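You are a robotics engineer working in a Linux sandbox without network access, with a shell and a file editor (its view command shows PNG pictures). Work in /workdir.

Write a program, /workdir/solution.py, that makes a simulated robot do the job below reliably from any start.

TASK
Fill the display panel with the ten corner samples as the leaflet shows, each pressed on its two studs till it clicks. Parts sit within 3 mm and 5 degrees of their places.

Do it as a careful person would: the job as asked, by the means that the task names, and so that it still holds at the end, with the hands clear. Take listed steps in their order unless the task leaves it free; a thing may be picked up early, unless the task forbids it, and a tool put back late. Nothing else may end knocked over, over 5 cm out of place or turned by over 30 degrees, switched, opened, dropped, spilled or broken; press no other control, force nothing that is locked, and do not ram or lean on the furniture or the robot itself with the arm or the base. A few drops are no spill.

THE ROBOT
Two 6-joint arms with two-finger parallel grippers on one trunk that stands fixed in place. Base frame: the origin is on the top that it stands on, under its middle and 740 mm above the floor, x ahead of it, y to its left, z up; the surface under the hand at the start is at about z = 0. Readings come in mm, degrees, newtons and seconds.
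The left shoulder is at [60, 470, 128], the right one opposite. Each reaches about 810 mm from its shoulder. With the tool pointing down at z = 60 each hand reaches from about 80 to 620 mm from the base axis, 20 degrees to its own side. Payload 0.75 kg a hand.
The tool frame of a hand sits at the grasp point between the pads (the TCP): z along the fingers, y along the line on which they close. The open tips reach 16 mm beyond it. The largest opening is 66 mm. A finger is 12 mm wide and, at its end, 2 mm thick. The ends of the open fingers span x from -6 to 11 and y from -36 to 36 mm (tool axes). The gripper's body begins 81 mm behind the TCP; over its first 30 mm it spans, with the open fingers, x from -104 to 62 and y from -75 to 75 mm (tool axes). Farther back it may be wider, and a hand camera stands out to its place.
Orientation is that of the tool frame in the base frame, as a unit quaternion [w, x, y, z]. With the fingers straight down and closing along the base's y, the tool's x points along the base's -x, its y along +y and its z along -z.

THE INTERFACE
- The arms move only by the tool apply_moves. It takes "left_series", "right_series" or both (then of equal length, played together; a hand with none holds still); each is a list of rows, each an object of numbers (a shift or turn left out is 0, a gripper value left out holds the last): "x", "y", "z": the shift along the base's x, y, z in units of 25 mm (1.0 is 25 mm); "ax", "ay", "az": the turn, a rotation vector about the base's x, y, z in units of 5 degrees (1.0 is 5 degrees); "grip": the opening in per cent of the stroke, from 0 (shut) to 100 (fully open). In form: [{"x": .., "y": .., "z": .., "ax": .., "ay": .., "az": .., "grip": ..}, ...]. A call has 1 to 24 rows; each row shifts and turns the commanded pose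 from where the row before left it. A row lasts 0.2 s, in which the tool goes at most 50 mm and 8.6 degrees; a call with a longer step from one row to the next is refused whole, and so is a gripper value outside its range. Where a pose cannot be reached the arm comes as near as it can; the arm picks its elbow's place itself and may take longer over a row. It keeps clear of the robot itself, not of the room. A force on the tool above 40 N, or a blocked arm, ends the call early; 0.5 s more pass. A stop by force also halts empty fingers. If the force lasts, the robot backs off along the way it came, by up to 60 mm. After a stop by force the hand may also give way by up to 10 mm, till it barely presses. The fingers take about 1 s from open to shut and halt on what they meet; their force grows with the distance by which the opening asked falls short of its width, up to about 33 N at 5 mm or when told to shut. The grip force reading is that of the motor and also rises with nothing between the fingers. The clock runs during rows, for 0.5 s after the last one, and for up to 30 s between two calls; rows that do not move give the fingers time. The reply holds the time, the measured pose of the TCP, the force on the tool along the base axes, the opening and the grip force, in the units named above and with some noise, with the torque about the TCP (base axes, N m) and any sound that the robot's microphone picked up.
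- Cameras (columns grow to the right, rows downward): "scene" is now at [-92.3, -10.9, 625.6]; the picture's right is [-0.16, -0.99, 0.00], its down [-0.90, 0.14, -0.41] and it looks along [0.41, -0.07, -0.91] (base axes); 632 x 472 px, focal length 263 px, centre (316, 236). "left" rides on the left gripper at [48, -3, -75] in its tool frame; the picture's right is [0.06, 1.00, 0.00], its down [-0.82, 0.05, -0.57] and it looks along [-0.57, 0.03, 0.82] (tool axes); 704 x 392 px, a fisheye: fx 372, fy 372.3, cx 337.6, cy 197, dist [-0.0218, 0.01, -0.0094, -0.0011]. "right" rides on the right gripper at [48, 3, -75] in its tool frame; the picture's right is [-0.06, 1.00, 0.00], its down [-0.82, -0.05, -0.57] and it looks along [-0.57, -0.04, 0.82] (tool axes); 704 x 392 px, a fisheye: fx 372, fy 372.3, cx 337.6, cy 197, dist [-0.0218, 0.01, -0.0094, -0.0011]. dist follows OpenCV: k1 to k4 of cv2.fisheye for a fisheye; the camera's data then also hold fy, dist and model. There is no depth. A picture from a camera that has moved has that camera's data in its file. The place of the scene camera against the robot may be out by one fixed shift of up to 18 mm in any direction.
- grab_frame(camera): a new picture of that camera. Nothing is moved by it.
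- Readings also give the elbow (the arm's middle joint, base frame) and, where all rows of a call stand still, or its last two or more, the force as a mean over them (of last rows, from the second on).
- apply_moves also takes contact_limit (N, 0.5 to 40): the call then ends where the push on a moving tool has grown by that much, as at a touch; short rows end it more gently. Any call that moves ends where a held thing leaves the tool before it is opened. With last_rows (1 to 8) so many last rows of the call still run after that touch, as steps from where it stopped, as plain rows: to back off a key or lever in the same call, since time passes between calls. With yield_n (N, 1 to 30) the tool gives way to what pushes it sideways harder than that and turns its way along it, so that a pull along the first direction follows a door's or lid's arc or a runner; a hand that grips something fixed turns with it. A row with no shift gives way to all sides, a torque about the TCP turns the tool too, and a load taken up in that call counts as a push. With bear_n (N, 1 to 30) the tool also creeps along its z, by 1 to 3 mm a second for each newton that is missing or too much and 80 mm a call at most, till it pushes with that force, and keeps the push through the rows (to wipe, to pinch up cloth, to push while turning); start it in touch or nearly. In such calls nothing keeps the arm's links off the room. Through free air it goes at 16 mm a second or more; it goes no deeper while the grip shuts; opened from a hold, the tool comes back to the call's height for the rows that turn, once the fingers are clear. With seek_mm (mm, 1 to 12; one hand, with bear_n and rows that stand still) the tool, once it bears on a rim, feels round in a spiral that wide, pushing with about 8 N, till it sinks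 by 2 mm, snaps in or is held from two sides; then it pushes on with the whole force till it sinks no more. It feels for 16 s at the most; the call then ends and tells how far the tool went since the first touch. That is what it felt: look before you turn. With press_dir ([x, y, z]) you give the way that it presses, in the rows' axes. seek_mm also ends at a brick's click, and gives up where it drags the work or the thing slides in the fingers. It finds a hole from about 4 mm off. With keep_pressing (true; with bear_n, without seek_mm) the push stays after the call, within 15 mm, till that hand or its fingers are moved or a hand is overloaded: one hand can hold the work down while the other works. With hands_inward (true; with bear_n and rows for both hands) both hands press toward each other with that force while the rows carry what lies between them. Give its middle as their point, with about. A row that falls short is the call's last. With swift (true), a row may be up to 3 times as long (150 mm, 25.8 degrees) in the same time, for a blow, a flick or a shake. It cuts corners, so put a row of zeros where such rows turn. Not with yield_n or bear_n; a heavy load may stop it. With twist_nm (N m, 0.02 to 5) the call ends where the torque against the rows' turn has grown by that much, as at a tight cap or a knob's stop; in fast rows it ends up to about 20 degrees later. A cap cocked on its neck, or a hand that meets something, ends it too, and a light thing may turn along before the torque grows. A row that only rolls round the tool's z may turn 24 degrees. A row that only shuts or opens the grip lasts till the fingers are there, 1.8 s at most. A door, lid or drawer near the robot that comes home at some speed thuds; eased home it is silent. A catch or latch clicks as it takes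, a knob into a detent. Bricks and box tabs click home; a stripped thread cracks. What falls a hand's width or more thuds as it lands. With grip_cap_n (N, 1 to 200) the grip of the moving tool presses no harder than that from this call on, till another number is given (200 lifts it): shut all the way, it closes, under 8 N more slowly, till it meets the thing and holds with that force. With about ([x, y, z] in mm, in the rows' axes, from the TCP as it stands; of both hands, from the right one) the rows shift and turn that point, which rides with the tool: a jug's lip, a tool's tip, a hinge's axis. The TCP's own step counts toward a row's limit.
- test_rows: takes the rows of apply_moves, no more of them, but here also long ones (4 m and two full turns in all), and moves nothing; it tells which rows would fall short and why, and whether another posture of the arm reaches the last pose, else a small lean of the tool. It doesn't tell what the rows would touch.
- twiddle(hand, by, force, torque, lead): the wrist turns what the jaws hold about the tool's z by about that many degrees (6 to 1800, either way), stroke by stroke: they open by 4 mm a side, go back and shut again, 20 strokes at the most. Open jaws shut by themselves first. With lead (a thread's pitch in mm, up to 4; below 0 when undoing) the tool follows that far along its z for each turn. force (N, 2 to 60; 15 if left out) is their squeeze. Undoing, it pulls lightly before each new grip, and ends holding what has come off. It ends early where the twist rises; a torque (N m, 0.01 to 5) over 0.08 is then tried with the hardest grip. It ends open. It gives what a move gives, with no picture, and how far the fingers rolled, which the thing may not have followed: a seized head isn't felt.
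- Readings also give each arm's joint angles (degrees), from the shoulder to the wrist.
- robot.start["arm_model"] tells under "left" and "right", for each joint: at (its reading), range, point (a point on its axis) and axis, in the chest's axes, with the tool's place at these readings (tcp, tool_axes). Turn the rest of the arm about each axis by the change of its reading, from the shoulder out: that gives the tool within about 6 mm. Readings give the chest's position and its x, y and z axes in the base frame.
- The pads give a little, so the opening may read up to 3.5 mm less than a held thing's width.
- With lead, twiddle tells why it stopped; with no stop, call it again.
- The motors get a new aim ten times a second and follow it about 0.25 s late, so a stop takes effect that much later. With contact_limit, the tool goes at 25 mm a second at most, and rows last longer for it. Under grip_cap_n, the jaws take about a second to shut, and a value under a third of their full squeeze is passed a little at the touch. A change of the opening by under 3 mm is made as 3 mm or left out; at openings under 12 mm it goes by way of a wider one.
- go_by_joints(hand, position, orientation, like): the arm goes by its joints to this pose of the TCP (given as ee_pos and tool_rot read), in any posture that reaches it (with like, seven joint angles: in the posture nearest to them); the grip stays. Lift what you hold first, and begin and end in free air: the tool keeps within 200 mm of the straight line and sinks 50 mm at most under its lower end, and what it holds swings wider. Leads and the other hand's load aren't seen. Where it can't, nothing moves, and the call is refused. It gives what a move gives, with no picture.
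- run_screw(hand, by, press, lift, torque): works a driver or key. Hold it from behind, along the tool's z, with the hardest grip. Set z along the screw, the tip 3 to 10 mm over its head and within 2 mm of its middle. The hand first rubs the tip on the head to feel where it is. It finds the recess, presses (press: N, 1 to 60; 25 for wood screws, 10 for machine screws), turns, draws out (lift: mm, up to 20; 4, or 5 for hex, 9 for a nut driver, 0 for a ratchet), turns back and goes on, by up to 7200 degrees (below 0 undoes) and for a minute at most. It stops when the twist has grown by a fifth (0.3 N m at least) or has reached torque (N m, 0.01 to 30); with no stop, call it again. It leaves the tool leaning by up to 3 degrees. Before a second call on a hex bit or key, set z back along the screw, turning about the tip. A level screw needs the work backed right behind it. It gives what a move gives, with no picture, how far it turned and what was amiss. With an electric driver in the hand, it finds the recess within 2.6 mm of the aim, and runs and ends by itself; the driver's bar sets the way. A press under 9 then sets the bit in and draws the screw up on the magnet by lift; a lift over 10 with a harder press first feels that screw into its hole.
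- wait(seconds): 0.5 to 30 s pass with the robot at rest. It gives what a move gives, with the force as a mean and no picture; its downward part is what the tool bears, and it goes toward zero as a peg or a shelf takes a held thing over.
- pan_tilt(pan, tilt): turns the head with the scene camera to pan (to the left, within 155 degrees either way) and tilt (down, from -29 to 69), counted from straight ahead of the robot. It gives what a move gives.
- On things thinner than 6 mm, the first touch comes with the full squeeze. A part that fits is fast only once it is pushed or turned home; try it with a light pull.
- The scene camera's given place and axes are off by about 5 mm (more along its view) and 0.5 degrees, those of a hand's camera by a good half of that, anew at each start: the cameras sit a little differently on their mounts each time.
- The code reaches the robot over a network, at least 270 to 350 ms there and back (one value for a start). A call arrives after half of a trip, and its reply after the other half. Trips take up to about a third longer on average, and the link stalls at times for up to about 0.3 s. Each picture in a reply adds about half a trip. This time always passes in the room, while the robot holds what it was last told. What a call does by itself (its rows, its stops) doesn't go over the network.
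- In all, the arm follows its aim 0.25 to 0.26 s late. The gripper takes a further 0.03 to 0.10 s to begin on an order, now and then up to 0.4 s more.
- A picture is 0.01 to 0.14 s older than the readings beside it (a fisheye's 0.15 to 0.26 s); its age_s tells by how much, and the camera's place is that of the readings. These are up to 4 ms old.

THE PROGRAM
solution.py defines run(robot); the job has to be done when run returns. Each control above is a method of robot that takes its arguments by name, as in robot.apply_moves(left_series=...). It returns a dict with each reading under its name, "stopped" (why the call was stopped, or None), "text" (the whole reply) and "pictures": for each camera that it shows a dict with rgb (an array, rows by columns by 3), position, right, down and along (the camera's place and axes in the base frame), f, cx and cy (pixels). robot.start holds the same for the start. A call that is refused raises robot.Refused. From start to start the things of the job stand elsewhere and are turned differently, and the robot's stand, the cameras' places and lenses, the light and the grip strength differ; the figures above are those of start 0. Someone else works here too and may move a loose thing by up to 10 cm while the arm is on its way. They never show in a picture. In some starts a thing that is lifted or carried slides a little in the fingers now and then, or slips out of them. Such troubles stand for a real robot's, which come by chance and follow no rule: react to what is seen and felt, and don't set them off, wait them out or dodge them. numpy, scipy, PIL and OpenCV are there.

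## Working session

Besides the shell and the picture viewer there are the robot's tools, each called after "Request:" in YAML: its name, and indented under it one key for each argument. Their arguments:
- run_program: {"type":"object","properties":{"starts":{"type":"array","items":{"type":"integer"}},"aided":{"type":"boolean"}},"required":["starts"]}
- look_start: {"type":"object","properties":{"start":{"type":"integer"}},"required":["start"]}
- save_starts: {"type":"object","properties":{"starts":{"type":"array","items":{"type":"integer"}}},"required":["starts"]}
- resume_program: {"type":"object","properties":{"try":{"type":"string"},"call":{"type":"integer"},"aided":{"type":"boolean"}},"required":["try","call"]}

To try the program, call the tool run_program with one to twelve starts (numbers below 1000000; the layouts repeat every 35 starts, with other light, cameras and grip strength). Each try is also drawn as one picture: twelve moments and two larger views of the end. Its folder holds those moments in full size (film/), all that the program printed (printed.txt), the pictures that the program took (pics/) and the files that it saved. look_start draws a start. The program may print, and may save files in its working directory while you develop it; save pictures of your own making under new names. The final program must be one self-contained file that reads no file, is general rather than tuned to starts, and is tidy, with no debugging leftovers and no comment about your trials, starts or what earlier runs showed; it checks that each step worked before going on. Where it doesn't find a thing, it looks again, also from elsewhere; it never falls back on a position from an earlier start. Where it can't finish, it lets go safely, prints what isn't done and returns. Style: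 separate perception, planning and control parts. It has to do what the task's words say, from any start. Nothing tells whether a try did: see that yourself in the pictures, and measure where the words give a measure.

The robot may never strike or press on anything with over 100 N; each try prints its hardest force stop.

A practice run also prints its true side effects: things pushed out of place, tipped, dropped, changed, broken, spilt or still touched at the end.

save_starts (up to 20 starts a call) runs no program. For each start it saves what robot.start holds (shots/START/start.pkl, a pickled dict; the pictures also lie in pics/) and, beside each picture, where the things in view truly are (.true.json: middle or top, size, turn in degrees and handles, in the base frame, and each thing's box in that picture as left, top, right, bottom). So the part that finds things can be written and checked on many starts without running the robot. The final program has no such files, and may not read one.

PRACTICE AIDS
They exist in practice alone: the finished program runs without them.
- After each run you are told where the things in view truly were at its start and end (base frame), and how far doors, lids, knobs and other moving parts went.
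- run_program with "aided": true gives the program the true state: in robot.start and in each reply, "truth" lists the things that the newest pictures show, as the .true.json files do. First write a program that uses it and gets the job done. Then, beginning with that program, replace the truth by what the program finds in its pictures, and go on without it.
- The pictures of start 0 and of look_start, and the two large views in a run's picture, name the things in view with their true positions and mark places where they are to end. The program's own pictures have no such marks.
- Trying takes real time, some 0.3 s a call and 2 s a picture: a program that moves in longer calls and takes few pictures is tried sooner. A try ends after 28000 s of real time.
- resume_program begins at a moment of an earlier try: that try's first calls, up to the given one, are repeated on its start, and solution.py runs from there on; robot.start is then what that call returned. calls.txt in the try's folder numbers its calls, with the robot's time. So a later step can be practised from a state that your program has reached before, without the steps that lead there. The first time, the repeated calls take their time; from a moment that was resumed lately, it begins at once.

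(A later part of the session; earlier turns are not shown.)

```bash
cd /workdir && cat src/c_planning.py
```

```text
# ======================================================================
# Planning
# ======================================================================

# The leaflet's steps in their order: sample, row from the far end, column (1 left, -1 right).
LEAFLET = [("blue", 0, -1), ("gold", 0, 1), ("silver", 1, -1), ("black", 1, 1), ("brown", 2, -1),
           ("red", 2, 1), ("pink", 3, -1), ("white", 3, 1), ("orange", 4, -1), ("green", 4, 1)]

STROKE = 66.0
TIP = 16.5
DETOUR = 30.0
TIP_GAP = 5.0
PRESS_OPENING = 2 * STUD_OFFSET - 3
DOWN = pose(turn=(0, 180, 0))


@dataclass
class Sample:
    """What is known of a sample. Its place is the best guess; the sure place is where a hand last saw or left it."""
    name: str
    row: int
    column: int
    place: np.ndarray = None
    sure_place: np.ndarray = None
    seated: bool = False
    held: bool = False
    upside_down: bool = False
    stubborn: bool = False
    setbacks: int = 0
    false_places: list = field(default_factory=list)
    tried_grasps: list = field(default_factory=list)

    @property
    def moulding(self):
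        return MOULDINGS[self.name].reverse if self.upside_down else MOULDINGS[self.name]

    @property
    def taking_opening(self):
        return self.moulding.width + 14

    @property
    def seat(self):
        """Where the sample belongs, in the panel's frame."""
        return flat_pose(*stud_middle(self.row, self.column), 135) @ pose(-HOLES.mean(0))


class Solids:
    """Boxes with rounded upright edges, to keep clear of."""

    def __init__(self):
        self.backs, self.halves, self.radii = [], [], []

    def add(self, place, low, high, radius=0.0):
        low, high = np.array(low, float), np.array(high, float)
        self.backs.append(invert(place @ pose((low + high) / 2)))
        self.halves.append((high - low) / 2)
        self.radii.append(radius)

    def add_sample(self, moulding, place):
        self.add(place, (0, 0, 0), (LEG, moulding.width, moulding.height))
        self.add(place, (0, 0, 0), (moulding.width, LEG, moulding.height))

    def localised(self, points):
        """The points in each solid's own frame."""
        backs = np.array(self.backs)
        return points @ backs[:, :3, :3].transpose(0, 2, 1) + backs[:, None, :3, 3]

    def heights(self, points):
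        """The top of the highest solid over each point."""
        local, halves = self.localised(points), np.array(self.halves)
        inside = (np.abs(local[..., :2]) <= halves[:, None, :2]).all(2)
        return np.where(inside, points[:, 2] + halves[:, 2:] - local[..., 2], 0).max(0)

    def distances(self, points):
        """From each point to the nearest solid; below zero inside one."""
        out = np.abs(self.localised(points)) - np.array(self.halves)[:, None]
        level = np.linalg.norm(np.maximum(out[..., :2], 0), axis=2) + np.minimum(out[..., :2].max(2), 0)
        level -= np.array(self.radii)[:, None]
        up = out[..., 2]
        return (np.hypot(np.maximum(level, 0), np.maximum(up, 0)) + np.minimum(np.maximum(level, up), 0)).min(0)


def hand_spheres(opening):
    """The hand as spheres (x, y, z, radius) in the tool's frame; the radii include a safe gap."""
    spheres = []
    for side, behind in product((1, -1), (0, 5, 10, 16, 24, 34, 46, 60, 76)):
        thickness = 2 + 0.4 * behind
        for x, y in product((-6, 0, 6 + min(behind / 6, 5)), (0, thickness)):
            spheres.append((x, side * (opening / 2 + y), TIP - behind, 1.5 + behind / 12))
    spheres += [(x, y, z, 12) for x, y, z in grid((-25, 25), span(75, 25), (-85, -120))]
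    spheres += [(x, y, z, 12) for x, y, z in grid((-100, -75, 58), (-20, 20), (-85, -120))]
    return np.array(spheres)


def laden_spheres(moulding, hold):
    """The hand and the sample in it."""
    leg = grid(np.linspace(0, LEG, 7), (0, moulding.width), (0, moulding.height))
    points = transform(invert(hold), np.r_[leg, leg[:, [1, 0, 2]]])
    return np.r_[hand_spheres(moulding.width), np.c_[points, np.full(len(points), 3)]]


def legs_seen_from(eye, place):
    """Points along a sample's legs, carried along the line of sight to where they would be on the board."""
    leg = grid(np.arange(10, LEG, 8), [10], [9])
    sights = transform(place, np.r_[leg, leg[:, [1, 0, 2]]]) - eye
    return (eye + sights * (BOARD_TOP + 9 - eye[2]) / sights[:, 2:])[:, :2]


@dataclass
class Grasp:
    """Which arm holds a sample, and the tool's pose in the sample's frame."""
    side: str
    hold: np.ndarray
    cost: float


def holds(moulding):
    """Ways to pinch a leg across its width: the tool's pose in the sample's frame, and a cost.

    A flipped hand has its camera over the leg's end, where it sees less of the other leg.
    """
    ways = [(0, lean) for lean in (0, 10, 20, 28)] + [(14, 0), (14, 15), (0, -12)]
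    for leg, flipped, (out, lean) in product((0, 1), (False, True), ways):
        along = out + (42 if flipped else moulding.width + 15)
        tips = np.array([along, moulding.width / 2, TIP_GAP + 6 * np.sin(np.radians(abs(lean)))])
        upright = flat_pose(*(tips[[1, 0, 2]] if leg else tips), 90 * leg)
        hold = upright @ pose(turn=(0, lean, 0)) @ pose(turn=(0, 0, 180 * flipped)) @ DOWN @ pose((0, 0, -TIP))
        yield hold, 2.0 * flipped + (lean / 14) ** 2 + out / 3 + 2.0 * (lean < 0)


def drawn_back(tool, distance):
    return tool @ pose((0, 0, -distance))


def hanging(moulding, hold, tool):
    """The hold with which a sample hangs from the pads by its own weight."""
    middle, down = transform(invert(hold @ PADS), moulding.middle), -tool[2, :3]
    return swung(hold, np.degrees(np.arctan2(middle[0], middle[2]) - np.arctan2(down[0], down[2])))


def laying_hold(hold):
    """The nearest hold with which the hand stays off the board when the sample lies on it."""
    lean = np.degrees(np.arctan2(hold[2, 0], -hold[2, 2]))
    return swung(hold, np.clip(lean, -48, 35) - lean)


def run_up(moulding, hanging_place, place):
    """From where a hanging sample comes down to its place, so that its low edge trails and doesn't jam."""
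    before, after = transform(hanging_place, moulding.sole()), transform(place, moulding.sole())
    return shifted(place, (after - before)[before[:, 2].argmin()] * (1.7, 1.7, 0))


class Planner:
    """Chooses grasps and routes, in true poses, that the arms reach and that touch nothing."""

    CARRY = 14.0
    MEETING = (330, 0, 190)

    def __init__(self, calibration, samples):
        self.calibration, self.samples = calibration, samples
        self.board = self.leaflet = None

    def room(self):
        """The zones round the board where things stand, and the robot's own feet."""
        solids, board = Solids(), self.board
        (x, y), far = BOARD_HALF, 900
        solids.add(board, (-far, -far, -50), (far, -y - 158, far))
        solids.add(board, (-55, y + 15, -50), (far, far, 81))
        solids.add(board, (-30, y + 40, -50), (far, far, 105))
        middle, half = (0, LEAFLET_HALF[1] + 100) if self.leaflet is None else (self.leaflet, LEAFLET_HALF[1] + 12)
        solids.add(board @ pose((x + 17, middle, 0), (0, LEAFLET_LEAN - 2, 0)), (0, -half, -50), (200, half, 300))
        solids.add(np.eye(4), (0, 0, 0), (0, 0, far), 45)
        for linkage in self.calibration.linkages.values():
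            foot = pose((*linkage.shoulder[:2], 0))
            solids.add(foot, (-60, -60, 0), (52, 60, 20), 55)
            solids.add(foot, (0, 0, 0), (0, 0, 140), 72)
        return solids

    def solids(self, without=None, loose=True, with_room=True):
        """The table, the board, the panel, the seated samples and the loose ones."""
        solids, panel = self.room() if with_room else Solids(), self.calibration.panel()
        solids.add(np.eye(4), (-900, -900, -50), (900, 900, 0))
        solids.add(self.board, (*-BOARD_HALF, -50), (*BOARD_HALF, 0))
        solids.add(panel, (*-PANEL_HALF, -50), (*PANEL_HALF, 0))
        for sample in self.samples:
            lying = loose and not sample.held and sample.place is not None
            if sample is not without and (sample.seated or lying):
                solids.add_sample(sample.moulding, panel @ sample.seat if sample.seated else sample.place)
        return solids

    def rests(self, sample, place, loose=True):
        """The ways in which a sample may rest on what is under it, at about this place."""
        moulding, ground, found = sample.moulding, self.solids(sample, loose, with_room=False), []
        level = flat_pose(*transform(place, moulding.middle)[:2], 0, yaw_of(place))
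        sole = moulding.sole() - moulding.middle * (1, 1, 0)
        for shift in ((0, 0, 0), (8, 0, 0), (-8, 0, 0), (0, 8, 0), (0, -8, 0)):
            heights = ground.heights(transform(level, sole + shift))
            plane = linprog((0, 0, 1), -np.c_[sole[:, :2], np.ones(len(sole))], -heights, bounds=(None, None)).x
            if all(np.abs((plane - other) * (20, 20, 1)).max() > 1.5 for other in found):
                found.append(plane)
        corner = pose(-moulding.middle * (1, 1, 0))
        return [level @ pose((0, 0, z), np.degrees(np.arctan([along_y, -along_x, 0]))) @ corner
                for along_x, along_y, z in found]

    def depths(self, sample, place):
        """How deep a sample's underside would be in what is known to be there: board, panel and seated samples."""
        sole = transform(place, sample.moulding.sole())
        return self.solids(loose=False, with_room=False).heights(sole) - sole[:, 2]

    def is_above_ground(self, sample, place):
        return np.percentile(self.depths(sample, place), 90) < 9

    def on_ground(self, sample, place):
        """A place that is measured as sunk in the ground is so by the arm's error; planning lifts it out."""
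        return raised(place, max(0, np.median(self.depths(sample, place))))

    def come_to_rest(self, sample, sighted, eye):
        """How a sample rests that an eye has sighted as if it lay at the board's level."""
        ground, sight = self.solids(loose=False, with_room=False), eye - transform(sighted, sample.moulding.middle)
        for height in (32, 24, 16, 8, 0, -BOARD_TOP):
            place = shifted(sighted, sight * height / sight[2])
            if np.percentile(ground.heights(transform(place, sample.moulding.sole())), 70) > place[2, 3] - 4:
                break
        return self.rests(sample, place, loose=False)[0]

    def assign(self, sightings, eye):
        """Give each loose sample its surest sighting.

        One counts for more near the sample's last place, and for less where it was looked for in vain
        or where it covers another sample.
        """
        def worth(option):
            merit, _, _, legs = option
            return merit - 0.35 * (np.linalg.norm(legs[:, None] - taken, axis=2).min(1, initial=99) < 12).mean()

        def distance(legs, place):
            return np.linalg.norm(legs - legs_seen_from(eye, place), axis=1).mean()

        loose = {sample.name: sample for sample in self.samples if not sample.seated}
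        seats = [self.calibration.panel() @ sample.seat for sample in self.samples if sample.seated]
        taken, options = np.reshape([legs_seen_from(eye, seat) for seat in seats], (-1, 2)), []
        for merit, name, place in sightings:
            sample, legs = loose[name], legs_seen_from(eye, place)
            last = sample.place if sample.sure_place is None else sample.sure_place
            if last is not None:
                merit += 0.15 * np.exp(-(distance(legs, last) / 140) ** 2)
            merit -= 0.2 * sum(distance(legs, other) < 15 for other in sample.false_places)
            options.append((merit, sample, place, legs))
        for sample in loose.values():
            sample.place = None
        while options and worth(best := max(options, key=worth)) > 0.2:
            _, sample, place, legs = best
            sample.place, taken = self.come_to_rest(sample, place, eye), np.r_[taken, legs]
            options = [option for option in options if option[1] is not sample]

    def clearance(self, solids, side, tool, spheres):
        """The least gap that the arm and these spheres, which ride with the tool, leave.

        It is counted in mm at the fingertips, and in coarser units farther back, where the safe gap is wider.
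        """
        linkage = self.calibration.linkages[side]
        joints = linkage.joints(tool)
        _, points, _ = linkage.chain(joints)
        corner = transform(pose(linkage.shoulder, (0, 0, joints[0])) @ pose(turn=(0, joints[1], 0)), (0, 0, 300))
        centres = np.vstack([transform(tool, spheres[:, :3]), corner, points[2], points[4]])
        radii = np.r_[spheres[:, 3], 58, 58, 58]
        return ((solids.distances(centres) - radii) / np.clip(radii / 3, 1, 4)).min()

    def margin(self, side, *tools):
        linkage = self.calibration.linkages[side]
        return min(linkage.margin(self.calibration.read_joints(side, tool)) for tool in tools)

    def carry_height(self):
        """How high a carried sample's underside goes."""
        tops = [sample.moulding.height for sample in self.samples if sample.seated]
        return PANEL_TOP + max(tops, default=STUD_HEIGHT) + self.CARRY

    @staticmethod
    def viewpoint(tool):
        """Where the hand's camera sees the sample that the tool is to take."""
        return raised(tool @ pose((15, 0, 0)), 50)

    def viewing_opening(self, sample, side, tool):
        """The fingers open wide to clear the camera's view, unless it is tight there."""
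        roomy = self.clearance(self.solids(), side, self.viewpoint(tool), hand_spheres(STROKE)) > 3
        return STROKE if roomy else sample.taking_opening

    def stand_cost(self, solids, side, tool, opening, *also):
        """How tight it is to stand at a pose and above it; infinite where it can't be done."""
        margin = self.margin(side, tool, *also)
        if margin < 3:
            return np.inf
        gap = min(self.clearance(solids, side, where, hand_spheres(opening)) for where in (tool, *also))
        return np.inf if gap < -1.5 else 3 * max(0, 1 - margin / 14) ** 2 + 2 * max(0, 1 - gap / 2)

    def taking_cost(self, solids, sample, side, tool):
        return self.stand_cost(solids, side, tool, sample.taking_opening, raised(tool, 25), self.viewpoint(tool))

    def leaving_cost(self, solids, sample, side, tool):
        return self.stand_cost(solids, side, tool, sample.moulding.width + 5, raised(tool, 36))

    def grasps(self, sample, place):
        """The grasps that take a sample at a place, best first. One that can't seat it counts as a detour."""
        solids, seat, found = self.solids(sample), self.calibration.panel() @ sample.seat, []
        place = self.on_ground(sample, place)
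        for side, (hold, cost) in product(self.calibration.linkages, holds(sample.moulding)):
            cost += self.taking_cost(solids, sample, side, place @ hold)
            cost += 4 * sum(tried.side == side and apart(tried.hold, hold) < 15 for tried in sample.tried_grasps)
            if np.isfinite(cost):
                cost += min(self.leaving_cost(solids, sample, side, seat @ hold), DETOUR)
                found.append(Grasp(side, hold, cost))
        return sorted(found, key=lambda grasp: grasp.cost)

    def can_take(self, sample, side, hold):
        tool = self.on_ground(sample, sample.place) @ hold
        return np.isfinite(self.taking_cost(self.solids(sample), sample, side, tool))

    def can_seat(self, sample, side, hold):
        seat = raised(self.calibration.panel() @ sample.seat, 3)
        return np.isfinite(self.leaving_cost(self.solids(sample), sample, side, seat @ hold))

    def pressing_pose(self, sample, rolls):
        """The arm and pose with which a fingertip rests on the sample over each stud. Rolls: each arm's last joint.

        At the end of its reach the hand leans back.
        """
        middle = stud_middle(sample.row, sample.column) + (2, 0, sample.moulding.height)
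        solids, found = self.solids(sample), []
        for side, yaw, lean in product(rolls, (0, 180), range(0, 31, 6)):
            tips = pose(middle + (3 * bool(lean), 0, lean / 12), (0, -lean, 0)) @ pose(turn=(0, 0, yaw))
            tool = self.calibration.panel() @ tips @ DOWN @ pose((-3, 0, -TIP))
            roll = abs(self.calibration.read_joints(side, tool)[5] - rolls[side])
            reach = np.linalg.norm(tool[:3, 3] - self.calibration.linkages[side].shoulder)
            cost = self.stand_cost(solids, side, raised(tool, 8), PRESS_OPENING) + roll / 180 + reach / 40 + lean / 5
            found.append((cost, side, tool))
        return min(found, key=itemgetter(0))[1:]

    def spare_place(self, sample, side, hold):
        """A free place on the board where a held sample can be put down and then be taken to its seat.

        Failing that, the place from which it was taken.
        """
        solids, moulding, places = self.solids(sample), sample.moulding, []
        for x, y, yaw in grid(span(105, 35), np.r_[220:400:35, -220:-400:-35], span(165, 15)):
            place = self.board @ flat_pose(x, y, 0, 135 + yaw) @ pose(-moulding.middle * (1, 1, 0))
            places.append((abs(yaw) / 3 + abs(y) / 10 + abs(x) / 10 + 30 * (y * sample.column < 0), place))
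        for _, place in sorted(places, key=lambda pair: pair[0]):
            rim = transform(place, moulding.sole()[::7])
            if solids.heights(rim).min() < BOARD_TOP - 1 or solids.distances(rim + (0, 0, 16)).min() < 15.5:
                continue
            if self.leaving_cost(solids, sample, side, raised(place, 3) @ hold) < 3:
                if any(grasp.cost < 6 for grasp in self.grasps(sample, place)):
                    return place
        return self.rests(sample, sample.place)[0]

    def meeting(self, sample, giver, given, taker):
        """How to pass a sample over: the place of its reverse between the hands, and the taker's hold on that.

        The sample stands on edge and faces the taker, who grips the leg that the giver leaves free.
        """
        reverse, solids = sample.moulding.reverse, self.solids(sample)
        given, seat = reverse.flip @ given, self.calibration.panel() @ sample.seat
        facing = pose(turn=(-90 * np.sign(self.calibration.linkages[taker].shoulder[1]), 0, 0))
        free = [(cost + min(self.leaving_cost(solids, sample, taker, seat @ hold), 5), hold)
                for hold, cost in holds(reverse) if abs(hold[:3, 1] @ given[:3, 1]) < 0.5]
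        found = []
        for yaw, roll in product(span(15, 15), span(180, 20)):
            place = flat_pose(*self.MEETING, yaw) @ facing @ flat_pose(0, 0, 0, roll) @ pose(-reverse.middle)
            giving = self.stand_cost(solids, giver, place @ given, STROKE, drawn_back(place @ given, 70))
            for cost, hold in sorted(free, key=itemgetter(0))[:4]:
                cost += self.stand_cost(solids, taker, place @ hold, STROKE, drawn_back(place @ hold, 70))
                found.append((giving + cost + abs(yaw) / 15 - 2 * place[2, :2].sum(), place, hold))
        return min(found, key=itemgetter(0))[1:]

    def route(self, side, start, goal, spheres, least_height):
        """Poses that lead from start to goal: up, across, if need be by way of the open board, and down."""
        linkage, solids = self.calibration.linkages[side], self.solids()
        hub = transform(self.board, (-20, 220 * np.sign(linkage.shoulder[1]), 0))
        best, widest = None, -np.inf
        for extra, share in product((0, 30, 70), (None, 0.5, 0.0, 1.0)):
            ends = [raised(end, max(0, least_height + extra - end[2, 3])) for end in (start, goal)]
            stops = list(ends)
            if share is not None:
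                first, last = (self.calibration.read_joints(side, end) for end in ends)
                stops.insert(1, self.over_hub(side, first + share * (last - first), (*hub[:2], least_height + extra)))
            gap = min(self.leg_clearance(solids, side, a, b, spheres) for a, b in zip(stops, stops[1:]))
            if gap > widest + 0.5 or best is None:
                best, widest = stops, gap
            if gap > 2:
                break
        return best + [goal]

    def over_hub(self, side, joints, position):
        """An upright tool at a position, with its roll joint as in this posture."""
        linkage = self.calibration.linkages[side]
        upright = linkage.joints(frame(DOWN[:3, :3], position))
        return self.calibration.true_tool(side, linkage.tool(np.r_[upright[:5], joints[5]]))

    def leg_clearance(self, solids, side, start, goal, spheres):
        linkage = self.calibration.linkages[side]
        first, last = (self.calibration.read_joints(side, end) for end in (start, goal))
        gap = np.inf
        for read in linkage.between(first, last, 12, 30):
            if linkage.margin(linkage.joints(read)) < -4:
                return -99
            gap = min(gap, self.clearance(solids, side, self.calibration.true_tool(side, read), spheres))
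        return gap
```

```bash
cd /workdir && cat src/d_control.py
```

```text
# ======================================================================
# Control
# ======================================================================

class Setback(Exception):
    """A step did not work out."""


class Link:
    """Passes calls to the robot, hands the readings to both arms and listens.

    A sample snaps as it clicks home, and pops if it comes loose again.
    """

    def __init__(self, robot):
        self.robot, self.snaps, self.pops = robot, 0, 0
        self.arms = {side: Arm(self, side, robot.start) for side in ("left", "right")}

    def call(self, name, **arguments):
        try:
            reply = getattr(self.robot, name)(**arguments)
        except self.robot.Refused as refusal:
            raise Setback(f"{name} was refused: {refusal}") from None
        heard = str(reply.get("heard", ""))
        self.snaps += heard.count("snap")
        self.pops += heard.count("pop")
        if "t" in reply:
            for arm in self.arms.values():
                arm.absorb(reply)
        return reply

    def picture(self, camera):
        return Picture(self.call("grab_frame", camera=camera)["pictures"][camera])


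class Arm:
    """Moves one arm in read poses, making up for the sag and friction of its joints."""

    ROW_SHIFT, ROW_TURN, ROWS = 45.0, 8.2, 24
    FRICTION = np.array([0.15, 0.55, 0.30, 0.25, 0.22, 0.25])
    NEAR = np.array([0.04, 0.08, 0.08, 0.10, 0.10, 0.15])
    SAG = np.array([0.0, -0.8, -1.2, 0.0, 0.0, 0.0])
    GIVE = np.array([0.13, 0.13, 0.13, 0.5, 0.5, 0.5])

    def __init__(self, link, side, start):
        self.link, self.side = link, side
        self.linkage = Linkage(start["arm_model"][side], np.array(start["chest position"]))
        self.bias = np.zeros(6)
        self.absorb(start)
        self.lose_step()

    def absorb(self, reply):
        """Keep this arm's readings from a reply."""
        w, x, y, z = reply[self.side + "_tool_rot"]
        self.read = frame(Rotation.from_quat([x, y, z, w]).as_matrix(), reply[self.side + "_ee_pos"])
        self.joints = self.linkage.joints(self.read)
        self.force = np.array(reply.get(self.side + "_mean force", reply[self.side + "_contact_force"]))
        self.width = reply[self.side + "_width"]
        self.stopped = reply["stopped"]
        if not self.stopped and self.side + " hand out of reach" in reply["text"]:
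            self.stopped = "the pose is out of reach"
        if self.stopped:
            self.lose_step()

    def lose_step(self):
        """The robot's commanded pose is no longer known exactly."""
        self.command, self.in_step = self.resting(), False

    def resting(self):
        """The command that just holds the arm where it is."""
        return self.linkage.tool(self.joints + self.sag(self.joints))

    def sag(self, joints):
        return self.SAG * self.linkage.loads(joints) + self.bias

    @staticmethod
    def row(start, goal, count):
        """One of so many equal rows from start to goal."""
        values = np.r_[(goal - start)[:3, 3] / 25, step_of(goal @ invert(start))[3:] / 5] / count
        return dict(zip(("x", "y", "z", "ax", "ay", "az"), values.tolist()))

    def rows(self, start, goal, pace):
        shift, turn = np.linalg.norm((goal - start)[:3, 3]), np.linalg.norm(step_of(goal @ invert(start))[3:])
        count = int(max(1, np.ceil(shift / pace), np.ceil(turn / self.ROW_TURN)))
        return [self.row(start, goal, count) for _ in range(count)]

    def send(self, commands=(), opening=None, rest=0, pace=ROW_SHIFT, **options):
        """Lead the command through these poses; False if the robot stopped on the way."""
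        self.resync()
        rows = []
        for goal in commands:
            rows += self.rows(self.command, goal, pace)
            self.command = goal
        rows += [{} for _ in range(rest)]
        if opening is not None:
            rows = rows or [{}]
            rows[0]["grip"] = float(np.clip(100 * opening / STROKE, 0, 100))
        for first in range(0, len(rows), self.ROWS):
            self.link.call("apply_moves", **{self.side + "_series": rows[first:first + self.ROWS]}, **options)
            if self.stopped:
                break
        if "bear_n" in options:
            self.lose_step()
        return not self.stopped

    def resync(self):
        """Where the robot's commanded pose isn't known, set it to one that keeps the arm where it is."""
        if self.in_step:
            return
        self.bias = np.zeros(6)
        goal = self.resting()
        x, y, z, w = Rotation.from_matrix(goal[:3, :3]).as_quat().tolist()
        like = np.insert(self.joints * self.linkage.signs, 2, 0).tolist()
        with suppress(Setback):
            self.link.call("go_by_joints", hand=self.side, position=goal[:3, 3].tolist(), orientation=[w, x, y, z],
                           like=like)
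            self.command, self.in_step = goal, not self.stopped

    def aim(self, joints, start):
        """The command that brings the joints from start to these angles."""
        way = np.clip((joints - start) / self.NEAR / 3, -1, 1)
        return joints + self.sag(joints) + self.FRICTION * way

    def learn(self, before):
        """After a free move, see how far the joints rest from their commands."""
        lag = self.linkage.joints(self.command) - self.joints - self.sag(self.joints)
        moved = self.joints - before
        friction = np.where(np.abs(moved) > 3 * self.NEAR, self.FRICTION * np.sign(moved),
                            np.clip(lag, -self.FRICTION, self.FRICTION))
        self.bias = np.clip(self.bias + 0.6 * (lag - friction), -1.2, 1.2)

    def travel(self, goals, opening=None, rest=1, **options):
        """Go through read poses in straight lines, turning the way that the joints allow."""
        self.resync()
        commands, start, first = [], self.joints, self.linkage.joints(self.command)
        self.bias *= np.exp(-np.abs(self.linkage.joints(goals[-1]) - start).max() / 60)
        for goal in goals:
            before, joints = start, np.clip(self.linkage.joints(goal), *(self.linkage.limits + (1.5, -1.5)).T)
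            last = self.aim(joints, start)
            commands += self.linkage.between(first, last, 24, 135)
            start, first = joints, last
        arrived = self.send(commands, opening, rest, **options)
        if arrived:
            self.learn(before)
        return arrived

    def settle(self, goal, across, up, tries, **options):
        """Correct until the read pose is this near to the goal."""
        for _ in range(tries):
            shift = (goal - self.read)[:3, 3]
            turn = np.linalg.norm(step_of(goal @ invert(self.read))[3:])
            if np.hypot(*shift[:2]) < across and abs(shift[2]) < up and turn < 0.8:
                break
            if not self.travel([goal], **options):
                return False
        return True

    def reaches(self, goals):
        """Whether the robot can follow these read poses, without moving it."""
        rows, last = [], self.command
        for goal in goals:
            joints = self.linkage.joints(goal)
            for between in self.linkage.between(self.linkage.joints(last), joints + self.sag(joints), 45, 300):
                rows, last = rows + [self.row(last, between, 1)], between
        try:
            return "fall short" not in self.link.call("test_rows", **{self.side + "_series": rows})["text"]
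        except Setback:
            return True

    def pushing(self, joints, force):
        """The command with which the arm, held at these angles, exerts this force."""
        torques = self.linkage.torques(joints, force)
        return self.linkage.tool(joints + self.sag(joints) + self.GIVE * torques
                                 + self.FRICTION * np.clip(torques, -1, 1))


class Hand:
    """An arm and its camera, moved in true poses. A move that is stopped raises a Setback."""

    TOUCH = 16

    def __init__(self, arm, planner):
        self.arm, self.side, self.planner, self.calibration = arm, arm.side, planner, planner.calibration
        self.outward = np.sign(arm.linkage.shoulder[1])
        self.sample = self.in_view = self.white = None
        self.parked = False

    @property
    def hold(self):
        """The tool's pose in the frame of the held sample, which is in_view in the camera's frame."""
        return invert(self.calibration.mount(self.side) @ self.in_view)

    @hold.setter
    def hold(self, hold):
        self.in_view = invert(hold @ self.calibration.mount(self.side))

    @property
    def grips(self):
        """Whether the opening says that the sample is still between the fingers."""
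        return self.sample is not None and self.arm.width > self.sample.moulding.width - 5

    @property
    def tool(self):
        return self.calibration.true_tool(self.side, self.arm.read)

    def read(self, tool):
        return self.calibration.read_tool(self.side, tool)

    def check(self, arrived):
        self.parked = False
        if not arrived:
            raise Setback(f"the {self.side} hand was stopped: {self.arm.stopped}")

    def look(self):
        picture = self.arm.link.picture(self.side)
        picture.cover_fingers(self.calibration.mount(self.side), self.arm.width + 0.8 * bool(self.sample))
        return picture

    def route(self, goal, height):
        spheres = laden_spheres(self.sample.moulding, self.hold) if self.sample else hand_spheres(STROKE)
        return [self.read(stop) for stop in self.planner.route(self.side, self.tool, goal, spheres, height)]

    def go(self, goal, height=95.0, opening=None):
        """Travel to a pose, crossing at this height or above."""
        self.check(self.arm.travel(self.route(goal, height), opening, rest=2))

    def is_near(self, goal):
        """Whether a short move leads to a pose, short of the joints' stops and without the wrist unwinding."""
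        joints = self.calibration.read_joints(self.side, goal)
        return abs(joints[5] - self.arm.joints[5]) < 90 and self.arm.linkage.margin(joints) > -3

    def read_near(self, goal):
        if not self.is_near(goal):
            raise Setback(f"the {self.side} arm is at the end of its reach")
        return self.read(goal)

    def move(self, goal, **options):
        self.check(self.arm.travel([self.read_near(goal)], **options))

    def settle(self, goal, across, up, tries, **options):
        self.check(self.arm.settle(self.read_near(goal), across, up, tries, **options))

    def reach_down(self, goal):
        """Lower the open fingers on either side of a sample's leg, stopping at a touch."""
        self.move(goal, pace=10, contact_limit=self.TOUCH)
        if self.tool[2, 3] - goal[2, 3] < 7:
            self.settle(goal, 2.5, 2, 3, contact_limit=self.TOUCH)
        if (np.abs(step_of(invert(goal) @ self.tool)[:3]) > (7, 5.5, 5)).any():
            raise Setback("the fingers don't get down beside it")

    def seek(self):
        """Let the robot feel for the studs."""
        self.arm.send(rest=6, bear_n=12, seek_mm=3, press_dir=[0, 0, -1])

    def push(self, goal, force, pace=8.0):
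        """Lean downward with this force on what holds the tool up at this pose."""
        joints = self.calibration.read_joints(self.side, goal)
        self.check(self.arm.send([self.arm.pushing(joints, (0, 0, -force))], rest=1, pace=pace))

    def lower_onto(self, goal):
        """Come down gently till the tool bears on what holds it up at about this pose."""
        for force in (6, 12, 18):
            self.push(goal, force, pace=4)
            if self.arm.force[2] > 5:
                break

    def press(self, goal, most, give=np.inf):
        """Press harder and harder, till it clicks, the push is this hard, or the tool has sunk this far."""
        snaps, height = self.arm.link.snaps, self.arm.read[2, 3]
        for force in range(18, 70, 6):
            self.push(goal, force)
            if self.arm.link.snaps > snaps or self.arm.force[2] > most or height - self.arm.read[2, 3] > give:
                break

    def ease_off(self):
        self.arm.send([self.arm.resting()], rest=1, pace=15)

    def grip(self, sample):
        """Shut the fingers on a sample at its place."""
        self.check(self.arm.send(opening=0))
        if not sample.moulding.width - 3.5 < self.arm.width < sample.moulding.width + 1.5:
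            raise Setback("the fingers missed it")
        self.sample, self.hold, sample.held = sample, invert(sample.place) @ self.tool, True

    def forget_sample(self):
        """The sample has left the fingers, and lies somewhere below them."""
        if self.sample:
            below = self.planner.rests(self.sample, self.tool @ invert(self.hold))[0]
            self.sample.place = self.sample.sure_place = below
            self.sample.held, self.sample = False, None

    def rise(self, height, opening=None):
        """Go straight up, out of any contact."""
        arm, top = self.arm, self.arm.read[2, 3] + height
        self.parked = False
        for _ in range(3):
            arm.travel([raised(arm.read, top - arm.read[2, 3])], opening, pace=20)
            if arm.read[2, 3] > top - 10:
                break

    def release(self, wider=0):
        """Let go and rise, opening no wider than close neighbours allow."""
        opening = self.arm.width + 6 + wider
        self.ease_off()
        self.arm.send(opening=opening)
        self.forget_sample()
        self.rise(40, opening=opening + 4)

    def lay_down(self, goal):
        """Lower the held sample till it lies, with the tool at about this pose, and let go."""
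        if self.grips:
            with suppress(Setback):
                self.move(raised(goal, 8), pace=15)
                self.push(goal, 4)
        self.release(wider=4)

    def back_off(self):
        """Open a little and draw back along the fingers."""
        self.parked = False
        self.arm.send(opening=self.arm.width + 14)
        self.arm.travel([drawn_back(self.arm.read, 70)], pace=20)

    def park(self):
        """Get out of the way of the other arm and of the head's camera; a held sample stays low."""
        if self.parked:
            return
        if self.sample:
            lowest = transform(self.tool @ invert(self.hold), self.sample.moulding.sole())[:, 2].min()
            height = max(self.planner.carry_height() + self.tool[2, 3] - lowest, 190 * np.hypot(*self.tool[:2, 2]))
            self.go(frame(self.tool[:3, :3], transform(self.planner.board, (0, 280 * self.outward, height))), height)
        else:
            self.go(shifted(DOWN, (300, 400 * self.outward, 230)), opening=STROKE)
        self.parked = True
```

```bash
cd /workdir && cat dev/build.py && python dev/build.py dev && wc -l solution.py && cat runs/035_start1029/printed.txt
```

```text
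"""python dev/build.py [dev]: join the parts into solution.py (with 'dev': plus the logging harness)."""
import sys
ORDER=['a_geometry','b_picture','b_sample','b_panel','b_survey','c_planning','d_control','e_job']
s=''.join(open(f'/workdir/src/{n}.py').read() for n in ORDER)
if sys.argv[1:]: s+='\n\n'+open('/workdir/dev/harness.py').read()+''.join('\n'+open(f).read() for f in sys.argv[2:])
open('/workdir/solution.py','w').write(s); compile(s,'solution.py','exec'); print(len(s.splitlines()),'lines')
2315 lines
2315 solution.py
The pink sample: it has swung in the fingers.
The pink sample: it has swung in the fingers.
The pink sample: it isn't seen in the fingers.
All ten samples have clicked onto the panel.
```

Request:
run_program:
  starts: [1029]

```text
start 1029: the program ran to its end; ended at 952 s after 453 calls; force stops 0; side effects: none; picture: runs/037_start1029/film.png
truly, at the start (base frame, mm): gold corner sample middle [423.0, 365.0, 19.0], turned 2.0 degrees; black corner sample middle [464.0, 210.0, 18.0], turned -89.0 degrees; red corner sample middle [358.0, -240.0, 18.0], turned -77.0 degrees; white corner sample middle [358.0, 210.0, 18.0], turned -91.0 degrees; green corner sample middle [254.0, -240.0, 18.0], turned -92.0 degrees; blue corner sample middle [308.0, -430.0, 19.0], turned 95.0 degrees; silver corner sample middle [482.0, -406.0, 18.0], turned 3.0 degrees; brown corner sample middle [252.0, 210.0, 19.0], turned -94.0 degrees; pink corner sample middle [205.0, 403.0, 18.0], turned -21.0 degrees; orange corner sample middle [463.0, -240.0, 18.0], turned -76.0 degrees; display panel middle [357.0, -15.0, 20.0], turned -90.0 degrees; sample job board middle [357.0, -15.0, 5.0], turned -90.0 degrees; leaflet middle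 [647.0, -1.0, 133.0], turned -90.0 degrees
truly, at the end (base frame, mm): gold corner sample middle [449.0, 51.0, 35.0], turned -90.0 degrees; black corner sample middle [401.0, 51.0, 34.0], turned -90.0 degrees; red corner sample middle [350.0, 50.0, 34.0], turned -90.0 degrees; white corner sample middle [300.0, 50.0, 34.0], turned -90.0 degrees; green corner sample middle [250.0, 50.0, 34.0], turned -90.0 degrees; blue corner sample middle [450.0, -77.0, 35.0], turned -90.0 degrees; silver corner sample middle [401.0, -77.0, 34.0], turned -90.0 degrees; brown corner sample middle [350.0, -78.0, 35.0], turned -90.0 degrees; pink corner sample middle [301.0, -78.0, 34.0], turned -90.0 degrees; orange corner sample middle [250.0, -78.0, 34.0], turned -90.0 degrees; yellow shirt middle [424.0, 509.0, 36.0], its own corners (two of the hem, then the upper outer ends) [[319.0, 494.0, 6.0], [407.0, 469.0, 6.0], [493.0, 448.0, 12.0], [353.0, 565.0, 5.0]], the middle of its top edge [525.0, 559.0, 12.0], 21% lying open; shirt tray middle [422.0, 505.0, 45.0], turned -90.0 degrees; display panel middle [357.0, -13.0, 20.0], turned -90.0 degrees; sample job board middle [357.0, -15.0, 5.0], turned -90.0 degrees
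The silver sample: it has gone from under the hand.
The brown sample: the panel isn't where it was.
The brown sample: it isn't where it was seen.
The brown sample: it isn't where it was seen.
The pink sample: it has swung in the fingers.
The pink sample: it isn't seen in the fingers.
All ten samples have clicked onto the panel.
```

```bash
cd /workdir && grep -n -i -E "pink|brown|setback" runs/037_start1029/trace.txt | cut -c1-220 | head -80; cat dev/harness.py
```

```text
35: 84   168 SETBACK in take it has gone from under the hand
61:147   288 == brown left at [248.2 207.2  19.  128.7   0. ] hold [44.9 11.5 22.3] lean 10 flipped True 
62:149   294   lying brown True 0.91 246 moved [ 0.7 -2.1  1.6 -0.   0.3  2. ] z,tilt [10.6  0.3] None
83:180   370 SETBACK in sight_holes the panel isn't where it was
85:192   393 == brown left at [253.  206.7  19.  131.2   0. ] hold [44.9 11.5 22.3] lean 10 flipped True 
86:194   397   lying brown False 0.12 31 moved [ 7.1 19.9 -0.6  0.3  0.2  3.3] z,tilt [8.4 0.4] None
87:194   397   tumbled brown False 0.23 63 at [277.2 186.7  31.  115.2  25.4] None
88:194   397   lying brown False 0.16 34 moved [  1.   12.3   0.7   0.1  -0.1 -14. ] z,tilt [9.7 0.2] None
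89:194   397   tumbled brown False 0.48 114 at [276.6 176.   41.4 136.1  38.1] None
90:194   397   evidence brown -inf
91:196   411   lying brown False 0.15 29 moved [31.8 -1.1  0.8 -0.  -0.1  3.4] z,tilt [9.8 0.1] None
92:196   411   tumbled brown False 0.26 66 at [273.8 185.   33.1 104.2  19.2] None
93:196   411   lying brown False 0.16 37 moved [26.5  6.1  0.4 -0.3  0.  -6.2] z,tilt [9.4 0.3] None
94:196   411   tumbled brown False 0.2 40 at [232.4 232.6  19.3 135.1   6.8] None
95:196   411   evidence brown -inf
97:196   411   lying brown True 0.55 78 moved [ 0.7  2.1 -2.8 -2.   4.6 -0. ] z,tilt [2.1 9.3] None
98:196   411   tumbled brown True 0.57 82 at [173.9 227.7   8.  179.5   9.7] None
99:196   411   lying brown True 0.61 63 moved [ 0.   2.3 -1.2 -1.1  0.2  0. ] z,tilt [3.6 4.8] None
100:196   411   tumbled brown True 0.65 67 at [173.6 233.2  20.8 179.6   5.3] None
101:196   411   evidence brown 0.8
102:196   411 SETBACK in take it isn't where it was seen
104:199   445 == brown left at [253.  206.7  19.  131.2   0. ] hold [44.9 11.5 22.3] lean 10 flipped True 
105:201   451   lying brown False 0.11 28 moved [ 16.7   9.6  -0.2  -0.1  -0.2 -11.7] z,tilt [8.8 0.3] None
106:201   451   tumbled brown False 0.32 72 at [287.1 161.3  25.3 103.2  23.6] None
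107:201   451   lying brown False 0.12 31 moved [ 16.   10.4  -0.2   0.   -0.1 -13.5] z,tilt [8.8 0.1] None
108:201   451   tumbled brown False 0.48 98 at [264.4 187.4  50.6 135.4  38.2] None
109:201   451   evidence brown -inf
110:203   466   lying brown False 0.13 32 moved [17.3  4.6 -0.3 -0.3  0.  -5.4] z,tilt [8.7 0.3] None
111:203   466   tumbled brown False 0.25 60 at [272.2 186.7  35.1 106.2  21.9] None
112:203   466   lying brown False 0.16 30 moved [41.5 -0.1 -0.1 -0.2  0.   2.8] z,tilt [8.9 0.2] None
113:203   466   tumbled brown False 0.19 39 at [232.4 232.4  19.5 135.1   7. ] None
114:203   466   evidence brown -inf
116:203   466 SETBACK in take it isn't where it was seen
118:206   488 == brown left at [ 180.6  278.5   17.3 -134.7    7.9] hold [40.9 11.5 22.3] lean 10 flipped False 
119:208   495   lying brown True 0.63 155 moved [-4.9  3.3 -4.  -4.5 -2.8 -0.3] z,tilt [4.1 3. ] None
120:208   495   tumbled brown True 0.63 155 at [ 186.9  279.6   14.1 -135.2    3. ] None
121:208   495   lying brown True 0.98 193 moved [-4.3  3.4 -2.  -5.1  1.6 -0.3] z,tilt [6.1 7.2] None
127:231   551   turned over brown None gap [36.4 11.8  4.8] w 22.3
136:251   587   done brown [356.6 -16.9  -0.3] None None real 1017
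151:289   668 == pink left at [ 205.4  400.7   17.5 -156.3    0. ] hold [ 9.  35.9 22.3] lean 10 flipped False 
152:292   674   lying pink True 0.99 175 moved [-0.3 -0.1  1.1 -0.5 -0.1 -0.6] z,tilt [10.1  0.5] None
154:303   689 SETBACK in take it has swung in the fingers
156:308   695 == pink left at [ 202.4  397.7   17.5 -156.3    0. ] hold [ 9.  42.  21.5] lean 0 flipped True 
157:310   702   lying pink True 0.93 183 moved [-1.8  0.7  1.2 -0.4  0.2  0.3] z,tilt [10.2  0.5] None
158:310   702   lying pink True 0.63 140 moved [-1.6  0.6  0.6  0.4 -0.5  0.4] z,tilt [9.6 0.6] None
159:310   702   tumbled pink True 0.63 140 at [ 204.2  397.8   18.1 -155.9    0.6] None
163:320   723 SETBACK in take it isn't seen in the fingers
167:325   728 == pink left at [ 209.9  382.8   17.5 -155.4    0. ] hold [ 9.  33.  21.5] lean 0 flipped False 
168:327   734   lying pink True 0.98 203 moved [ 0.6 -4.3  0.9 -0.3 -0.4  4.6] z,tilt [9.9 0.6] None
169:327   734   lying pink True 0.55 123 moved [ 0.7 -4.2  1.1 -0.8 -0.1  4.4] z,tilt [10.1  0.8] None
170:327   734   tumbled pink True 0.66 149 at [ 207.   387.1   22.9 -150.8    4.8] None
174:340   760 == pink left at [285.6 202.6  17.5 134.9   0. ] hold [44.9  9.  22.3] lean 10 flipped True 
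175:342   764   lying pink True 0.9 167 moved [ 1.1 -0.3 -0.  -0.2 -0.4  0.1] z,tilt [9.  0.4] None
176:342   764   lying pink True 0.58 120 moved [ 1.9 -0.   3.4  0.   1.1 -0.1] z,tilt [12.4  1.1] None
177:342   764   tumbled pink True 0.58 120 at [284.3 204.   20.9 134.8   1.1] None
185:363   800   done pink [357.  -16.5  -0.3] None None real 1315
import pickle, time, traceback
np.set_printoptions(precision=1,suppress=True,linewidth=220)
class Spy:
    def __init__(s,robot):
        s.robot=robot; s.start=robot.start; s.Refused=robot.Refused; s.log=[('start',{},robot.start)]; s.last=robot.start; s.out=open('trace.txt','w',buffering=1); s.job=None; s.t0=time.time()
    def __getattr__(s,n):
        f=getattr(s.robot,n)
        def g(**k):
            if s.job: s.note(snap=snapshot(s.job))
            r=f(**k); s.log.append((n,dict(k),r))
            if 'left_ee_pos' in r: s.last=r
            if r.get('stopped') or r.get('heard') or 'short' in r['text']: s.say('   !',n,(r.get('stopped') or '')[:110],r.get('heard') or '',[v for k,v in r.items() if 'short' in k or 'reach' in k] or '')
            return r
        return g
    def say(s,*a): print(f"{len(s.log)-1:3} {s.last['t']:5.0f}",*a,file=s.out)
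    def truth(s,n):
        for t in s.log[-1][2].get('truth',[]):
            if t['name'].startswith(n): return t
    def note(s,**k): s.log[-1][1].update(k)
def brief(n):
    t=R.truth(n); return t and (t['centre'],t['yaw'],t['tilt'],t['foot_top_z'])
def wrap(cls,name,after):
    f=getattr(cls,name)
    def g(*a,**k):
        try: r=f(*a,**k)
        except Setback as e:
            if not hasattr(e,'told'): R.say('SETBACK in',name,str(e)[:150]); e.told=1
            raise
        except Exception as e:
            if not hasattr(e,'told'): R.say('EXC',traceback.format_exc()); e.told=1
            raise
        after(r,*a,**k); return r
    setattr(cls,name,g)
def mid(s): return np.r_[transform(s.place,s.moulding.middle),yaw_of(s.place),tilt_of(s.place)] if s.place is not None else None
def on_obs(r,c,side,p,seated=(),*a):
    R.note(camera=c.camera(side,p),panel=c.panel(),panel_fit=r and r.placed,seated=[(next(n for n,m in MOULDINGS.items() if m is a),b) for a,b in seated]); R.obs=r and (r.count,round(float(r.support),2))
    if not r or r.support<.65 or R.job.planner.board is None or not any(s.place is not None for s in R.job.samples): R.say('  panel',side,R.obs,c.state[48:],c.state[c.BLOCK[side]][18:21],brief('display') and brief('display')[:2])
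def on_lying(r,v,camera,guess,*a):
    n=next(n for n,m in MOULDINGS.items() if v.moulding in (m,m.reverse)); R.note(kind='lying',name=n,reverse=v.moulding is not MOULDINGS[n],camera=camera,guess=guess,placed=v.fit.placed,clear=v.picture.clear>0)
    q=camera@v.fit.placed
    if r is None or v.fit.support<.72 or a[0]>10: R.say('  lying',n,r is not None,round(v.fit.support,2),v.fit.count,'moved',step_of(pose(-v.moulding.middle)@invert(guess)@q@pose(v.moulding.middle)),'z,tilt',np.r_[transform(q,v.moulding.middle)[2]-v.moulding.height/2,tilt_of(q)],brief(n))
def on_held(r,v,mount,hold):
    n=next(n for n,m in MOULDINGS.items() if v.moulding in (m,m.reverse)); R.note(kind='held',name=n,reverse=v.moulding is not MOULDINGS[n],mount=mount,hold=hold,placed=v.fit.placed,clear=v.picture.clear>0)
    d=step_of(mount@v.fit.placed@hold)
    if r is None or v.fit.support<.7 or np.abs(d).max()>2: R.say('  held',r is not None,round(v.fit.support,2),v.fit.count,'slid',d)
def on_tumbled(r,v,camera,guess,*a):
    n=next(n for n,m in MOULDINGS.items() if v.moulding in (m,m.reverse)); R.note(kind='lying',name=n,reverse=v.moulding is not MOULDINGS[n],camera=camera,guess=guess,placed=v.fit.placed,clear=v.picture.clear>0); q=camera@v.fit.placed
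    R.say('  tumbled',n,r is not None,round(v.fit.support,2),v.fit.count,'at',np.r_[transform(q,v.moulding.middle),yaw_of(q),tilt_of(q)],brief(n))
wrap(SampleView,'tumbled',on_tumbled)
wrap(SampleView,'anywhere',lambda r,v,*a:R.say('  anywhere',r is not None and np.r_[transform(r,v.moulding.middle),yaw_of(r),tilt_of(r)]))
wrap(Calibration,'observe',on_obs); wrap(SampleView,'lying',on_lying); wrap(SampleView,'held',on_held)
wrap(Job,'measure',lambda r,j,h,p,s,g,reach,t:(r[0]<25 and reach>10) and R.say('  evidence',s.name,round(r[0],1)))
wrap(Job,'choose_grasp',lambda r,j,s:R.say('==',s.name,r[0].side,'at',mid(s),'hold',r[1][:3,3],'lean',round(180-tilt_of(r[1])),'flipped',bool(r[1][:2,0].sum()>0),'UPSIDE'*int(s.upside_down)))
wrap(Job,'survey',lambda r,j,s:(R.note(kind='survey',head_error=j.head_error,board=j.planner.board,panel=j.calibration.panel()),R.say('survey',[x.name for x in j.samples if not x.seated and x.place is None],j.calibration.state[48:])))
wrap(Job,'sight_holes',lambda r,j,h:R.say('  holes',r.ravel(),R.obs,'F',h.arm.force))
wrap(Hand,'press',lambda r,h,*a,**k:R.say('  press',h.side,'in grip' if h.sample else 'tips',R.job.clicked(),h.arm.force,'w',h.arm.width))
wrap(Job,'sits_on_studs',lambda r,*a:r or R.say('  not on studs'))
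wrap(Job,'take',lambda r,j,s:j.holder() and R.say('  took gap',transform(j.holder().hold,(0,0,TIP)),'w',j.holder().arm.width))
wrap(Job,'mount',lambda r,j,s:R.say('  done',s.name,j.calibration.state[48:],brief(s.name),brief('display'),'real',round(time.time()-R.t0)))
for _n in ('prepare','recover','withdraw'): wrap(Job,_n,lambda *a:0)
wrap(Hand,'seek',lambda r,h:R.say('  seek F',h.arm.force,h.arm.in_step))
wrap(Job,'put_down',lambda r,j,h:R.say('  put down'))
wrap(Job,'turn_over',lambda r,j,h:R.say('  turned over',j.holder().sample.name,brief(j.holder().sample.name),'gap',transform(j.holder().hold,(0,0,TIP)),'w',j.holder().arm.width))
wrap(SampleView,'offered',lambda r,v,c,g:(R.note(kind='offered',camera=c,guess=g,name=next(n for n,m in MOULDINGS.items() if v.moulding in (m,m.reverse)),reverse=v.moulding not in MOULDINGS.values(),placed=v.fit.placed,clear=v.picture.clear>0),R.say('  offered',r is not None and step_of(pose(-v.moulding.middle)@invert(g)@r@pose(v.moulding.middle)))))
wrap(Planner,'meeting',lambda r,p,s,a,g,b:R.say('  meeting',a,p.calibration.read_joints(a,r[0]@s.moulding.flip@g),b,p.calibration.read_joints(b,r[0]@r[1]),r[1][:3,3],round(180-tilt_of(r[1]))))
plain_run=run
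def run(robot):
    global R
    R=Spy(robot)
    try: plain_run(R)
    except Exception: R.say(traceback.format_exc()); raise
    finally: R.say('snaps',R.job.link.snaps,'pops',R.job.link.pops); R.say('end real',round(time.time()-R.t0)); pickle.dump(R.log,open('log.pkl','wb'))
def snapshot(j):
    c=j.calibration
    return dict(state=c.state.copy(),cov=c.covariance.copy(),last=dict(c.last_joints),board=j.planner.board,head_error=j.head_error,
        samples=[(s.place,s.seated) for s in j.samples],hands={k:(h.sample and h.sample.name,h.in_view,h.white,h.arm.command,h.arm.in_step,h.arm.bias.copy(),h.parked) for k,h in j.hands.items()})
_init=Job.__init__
def _i(j,robot):
    _init(j,robot); R.job=j
Job.__init__=_i
wrap(SampleView,'shows_holes',lambda r,v,*a,**k:R.say('  HOLES',r,round(v.fit.support,2)))
```

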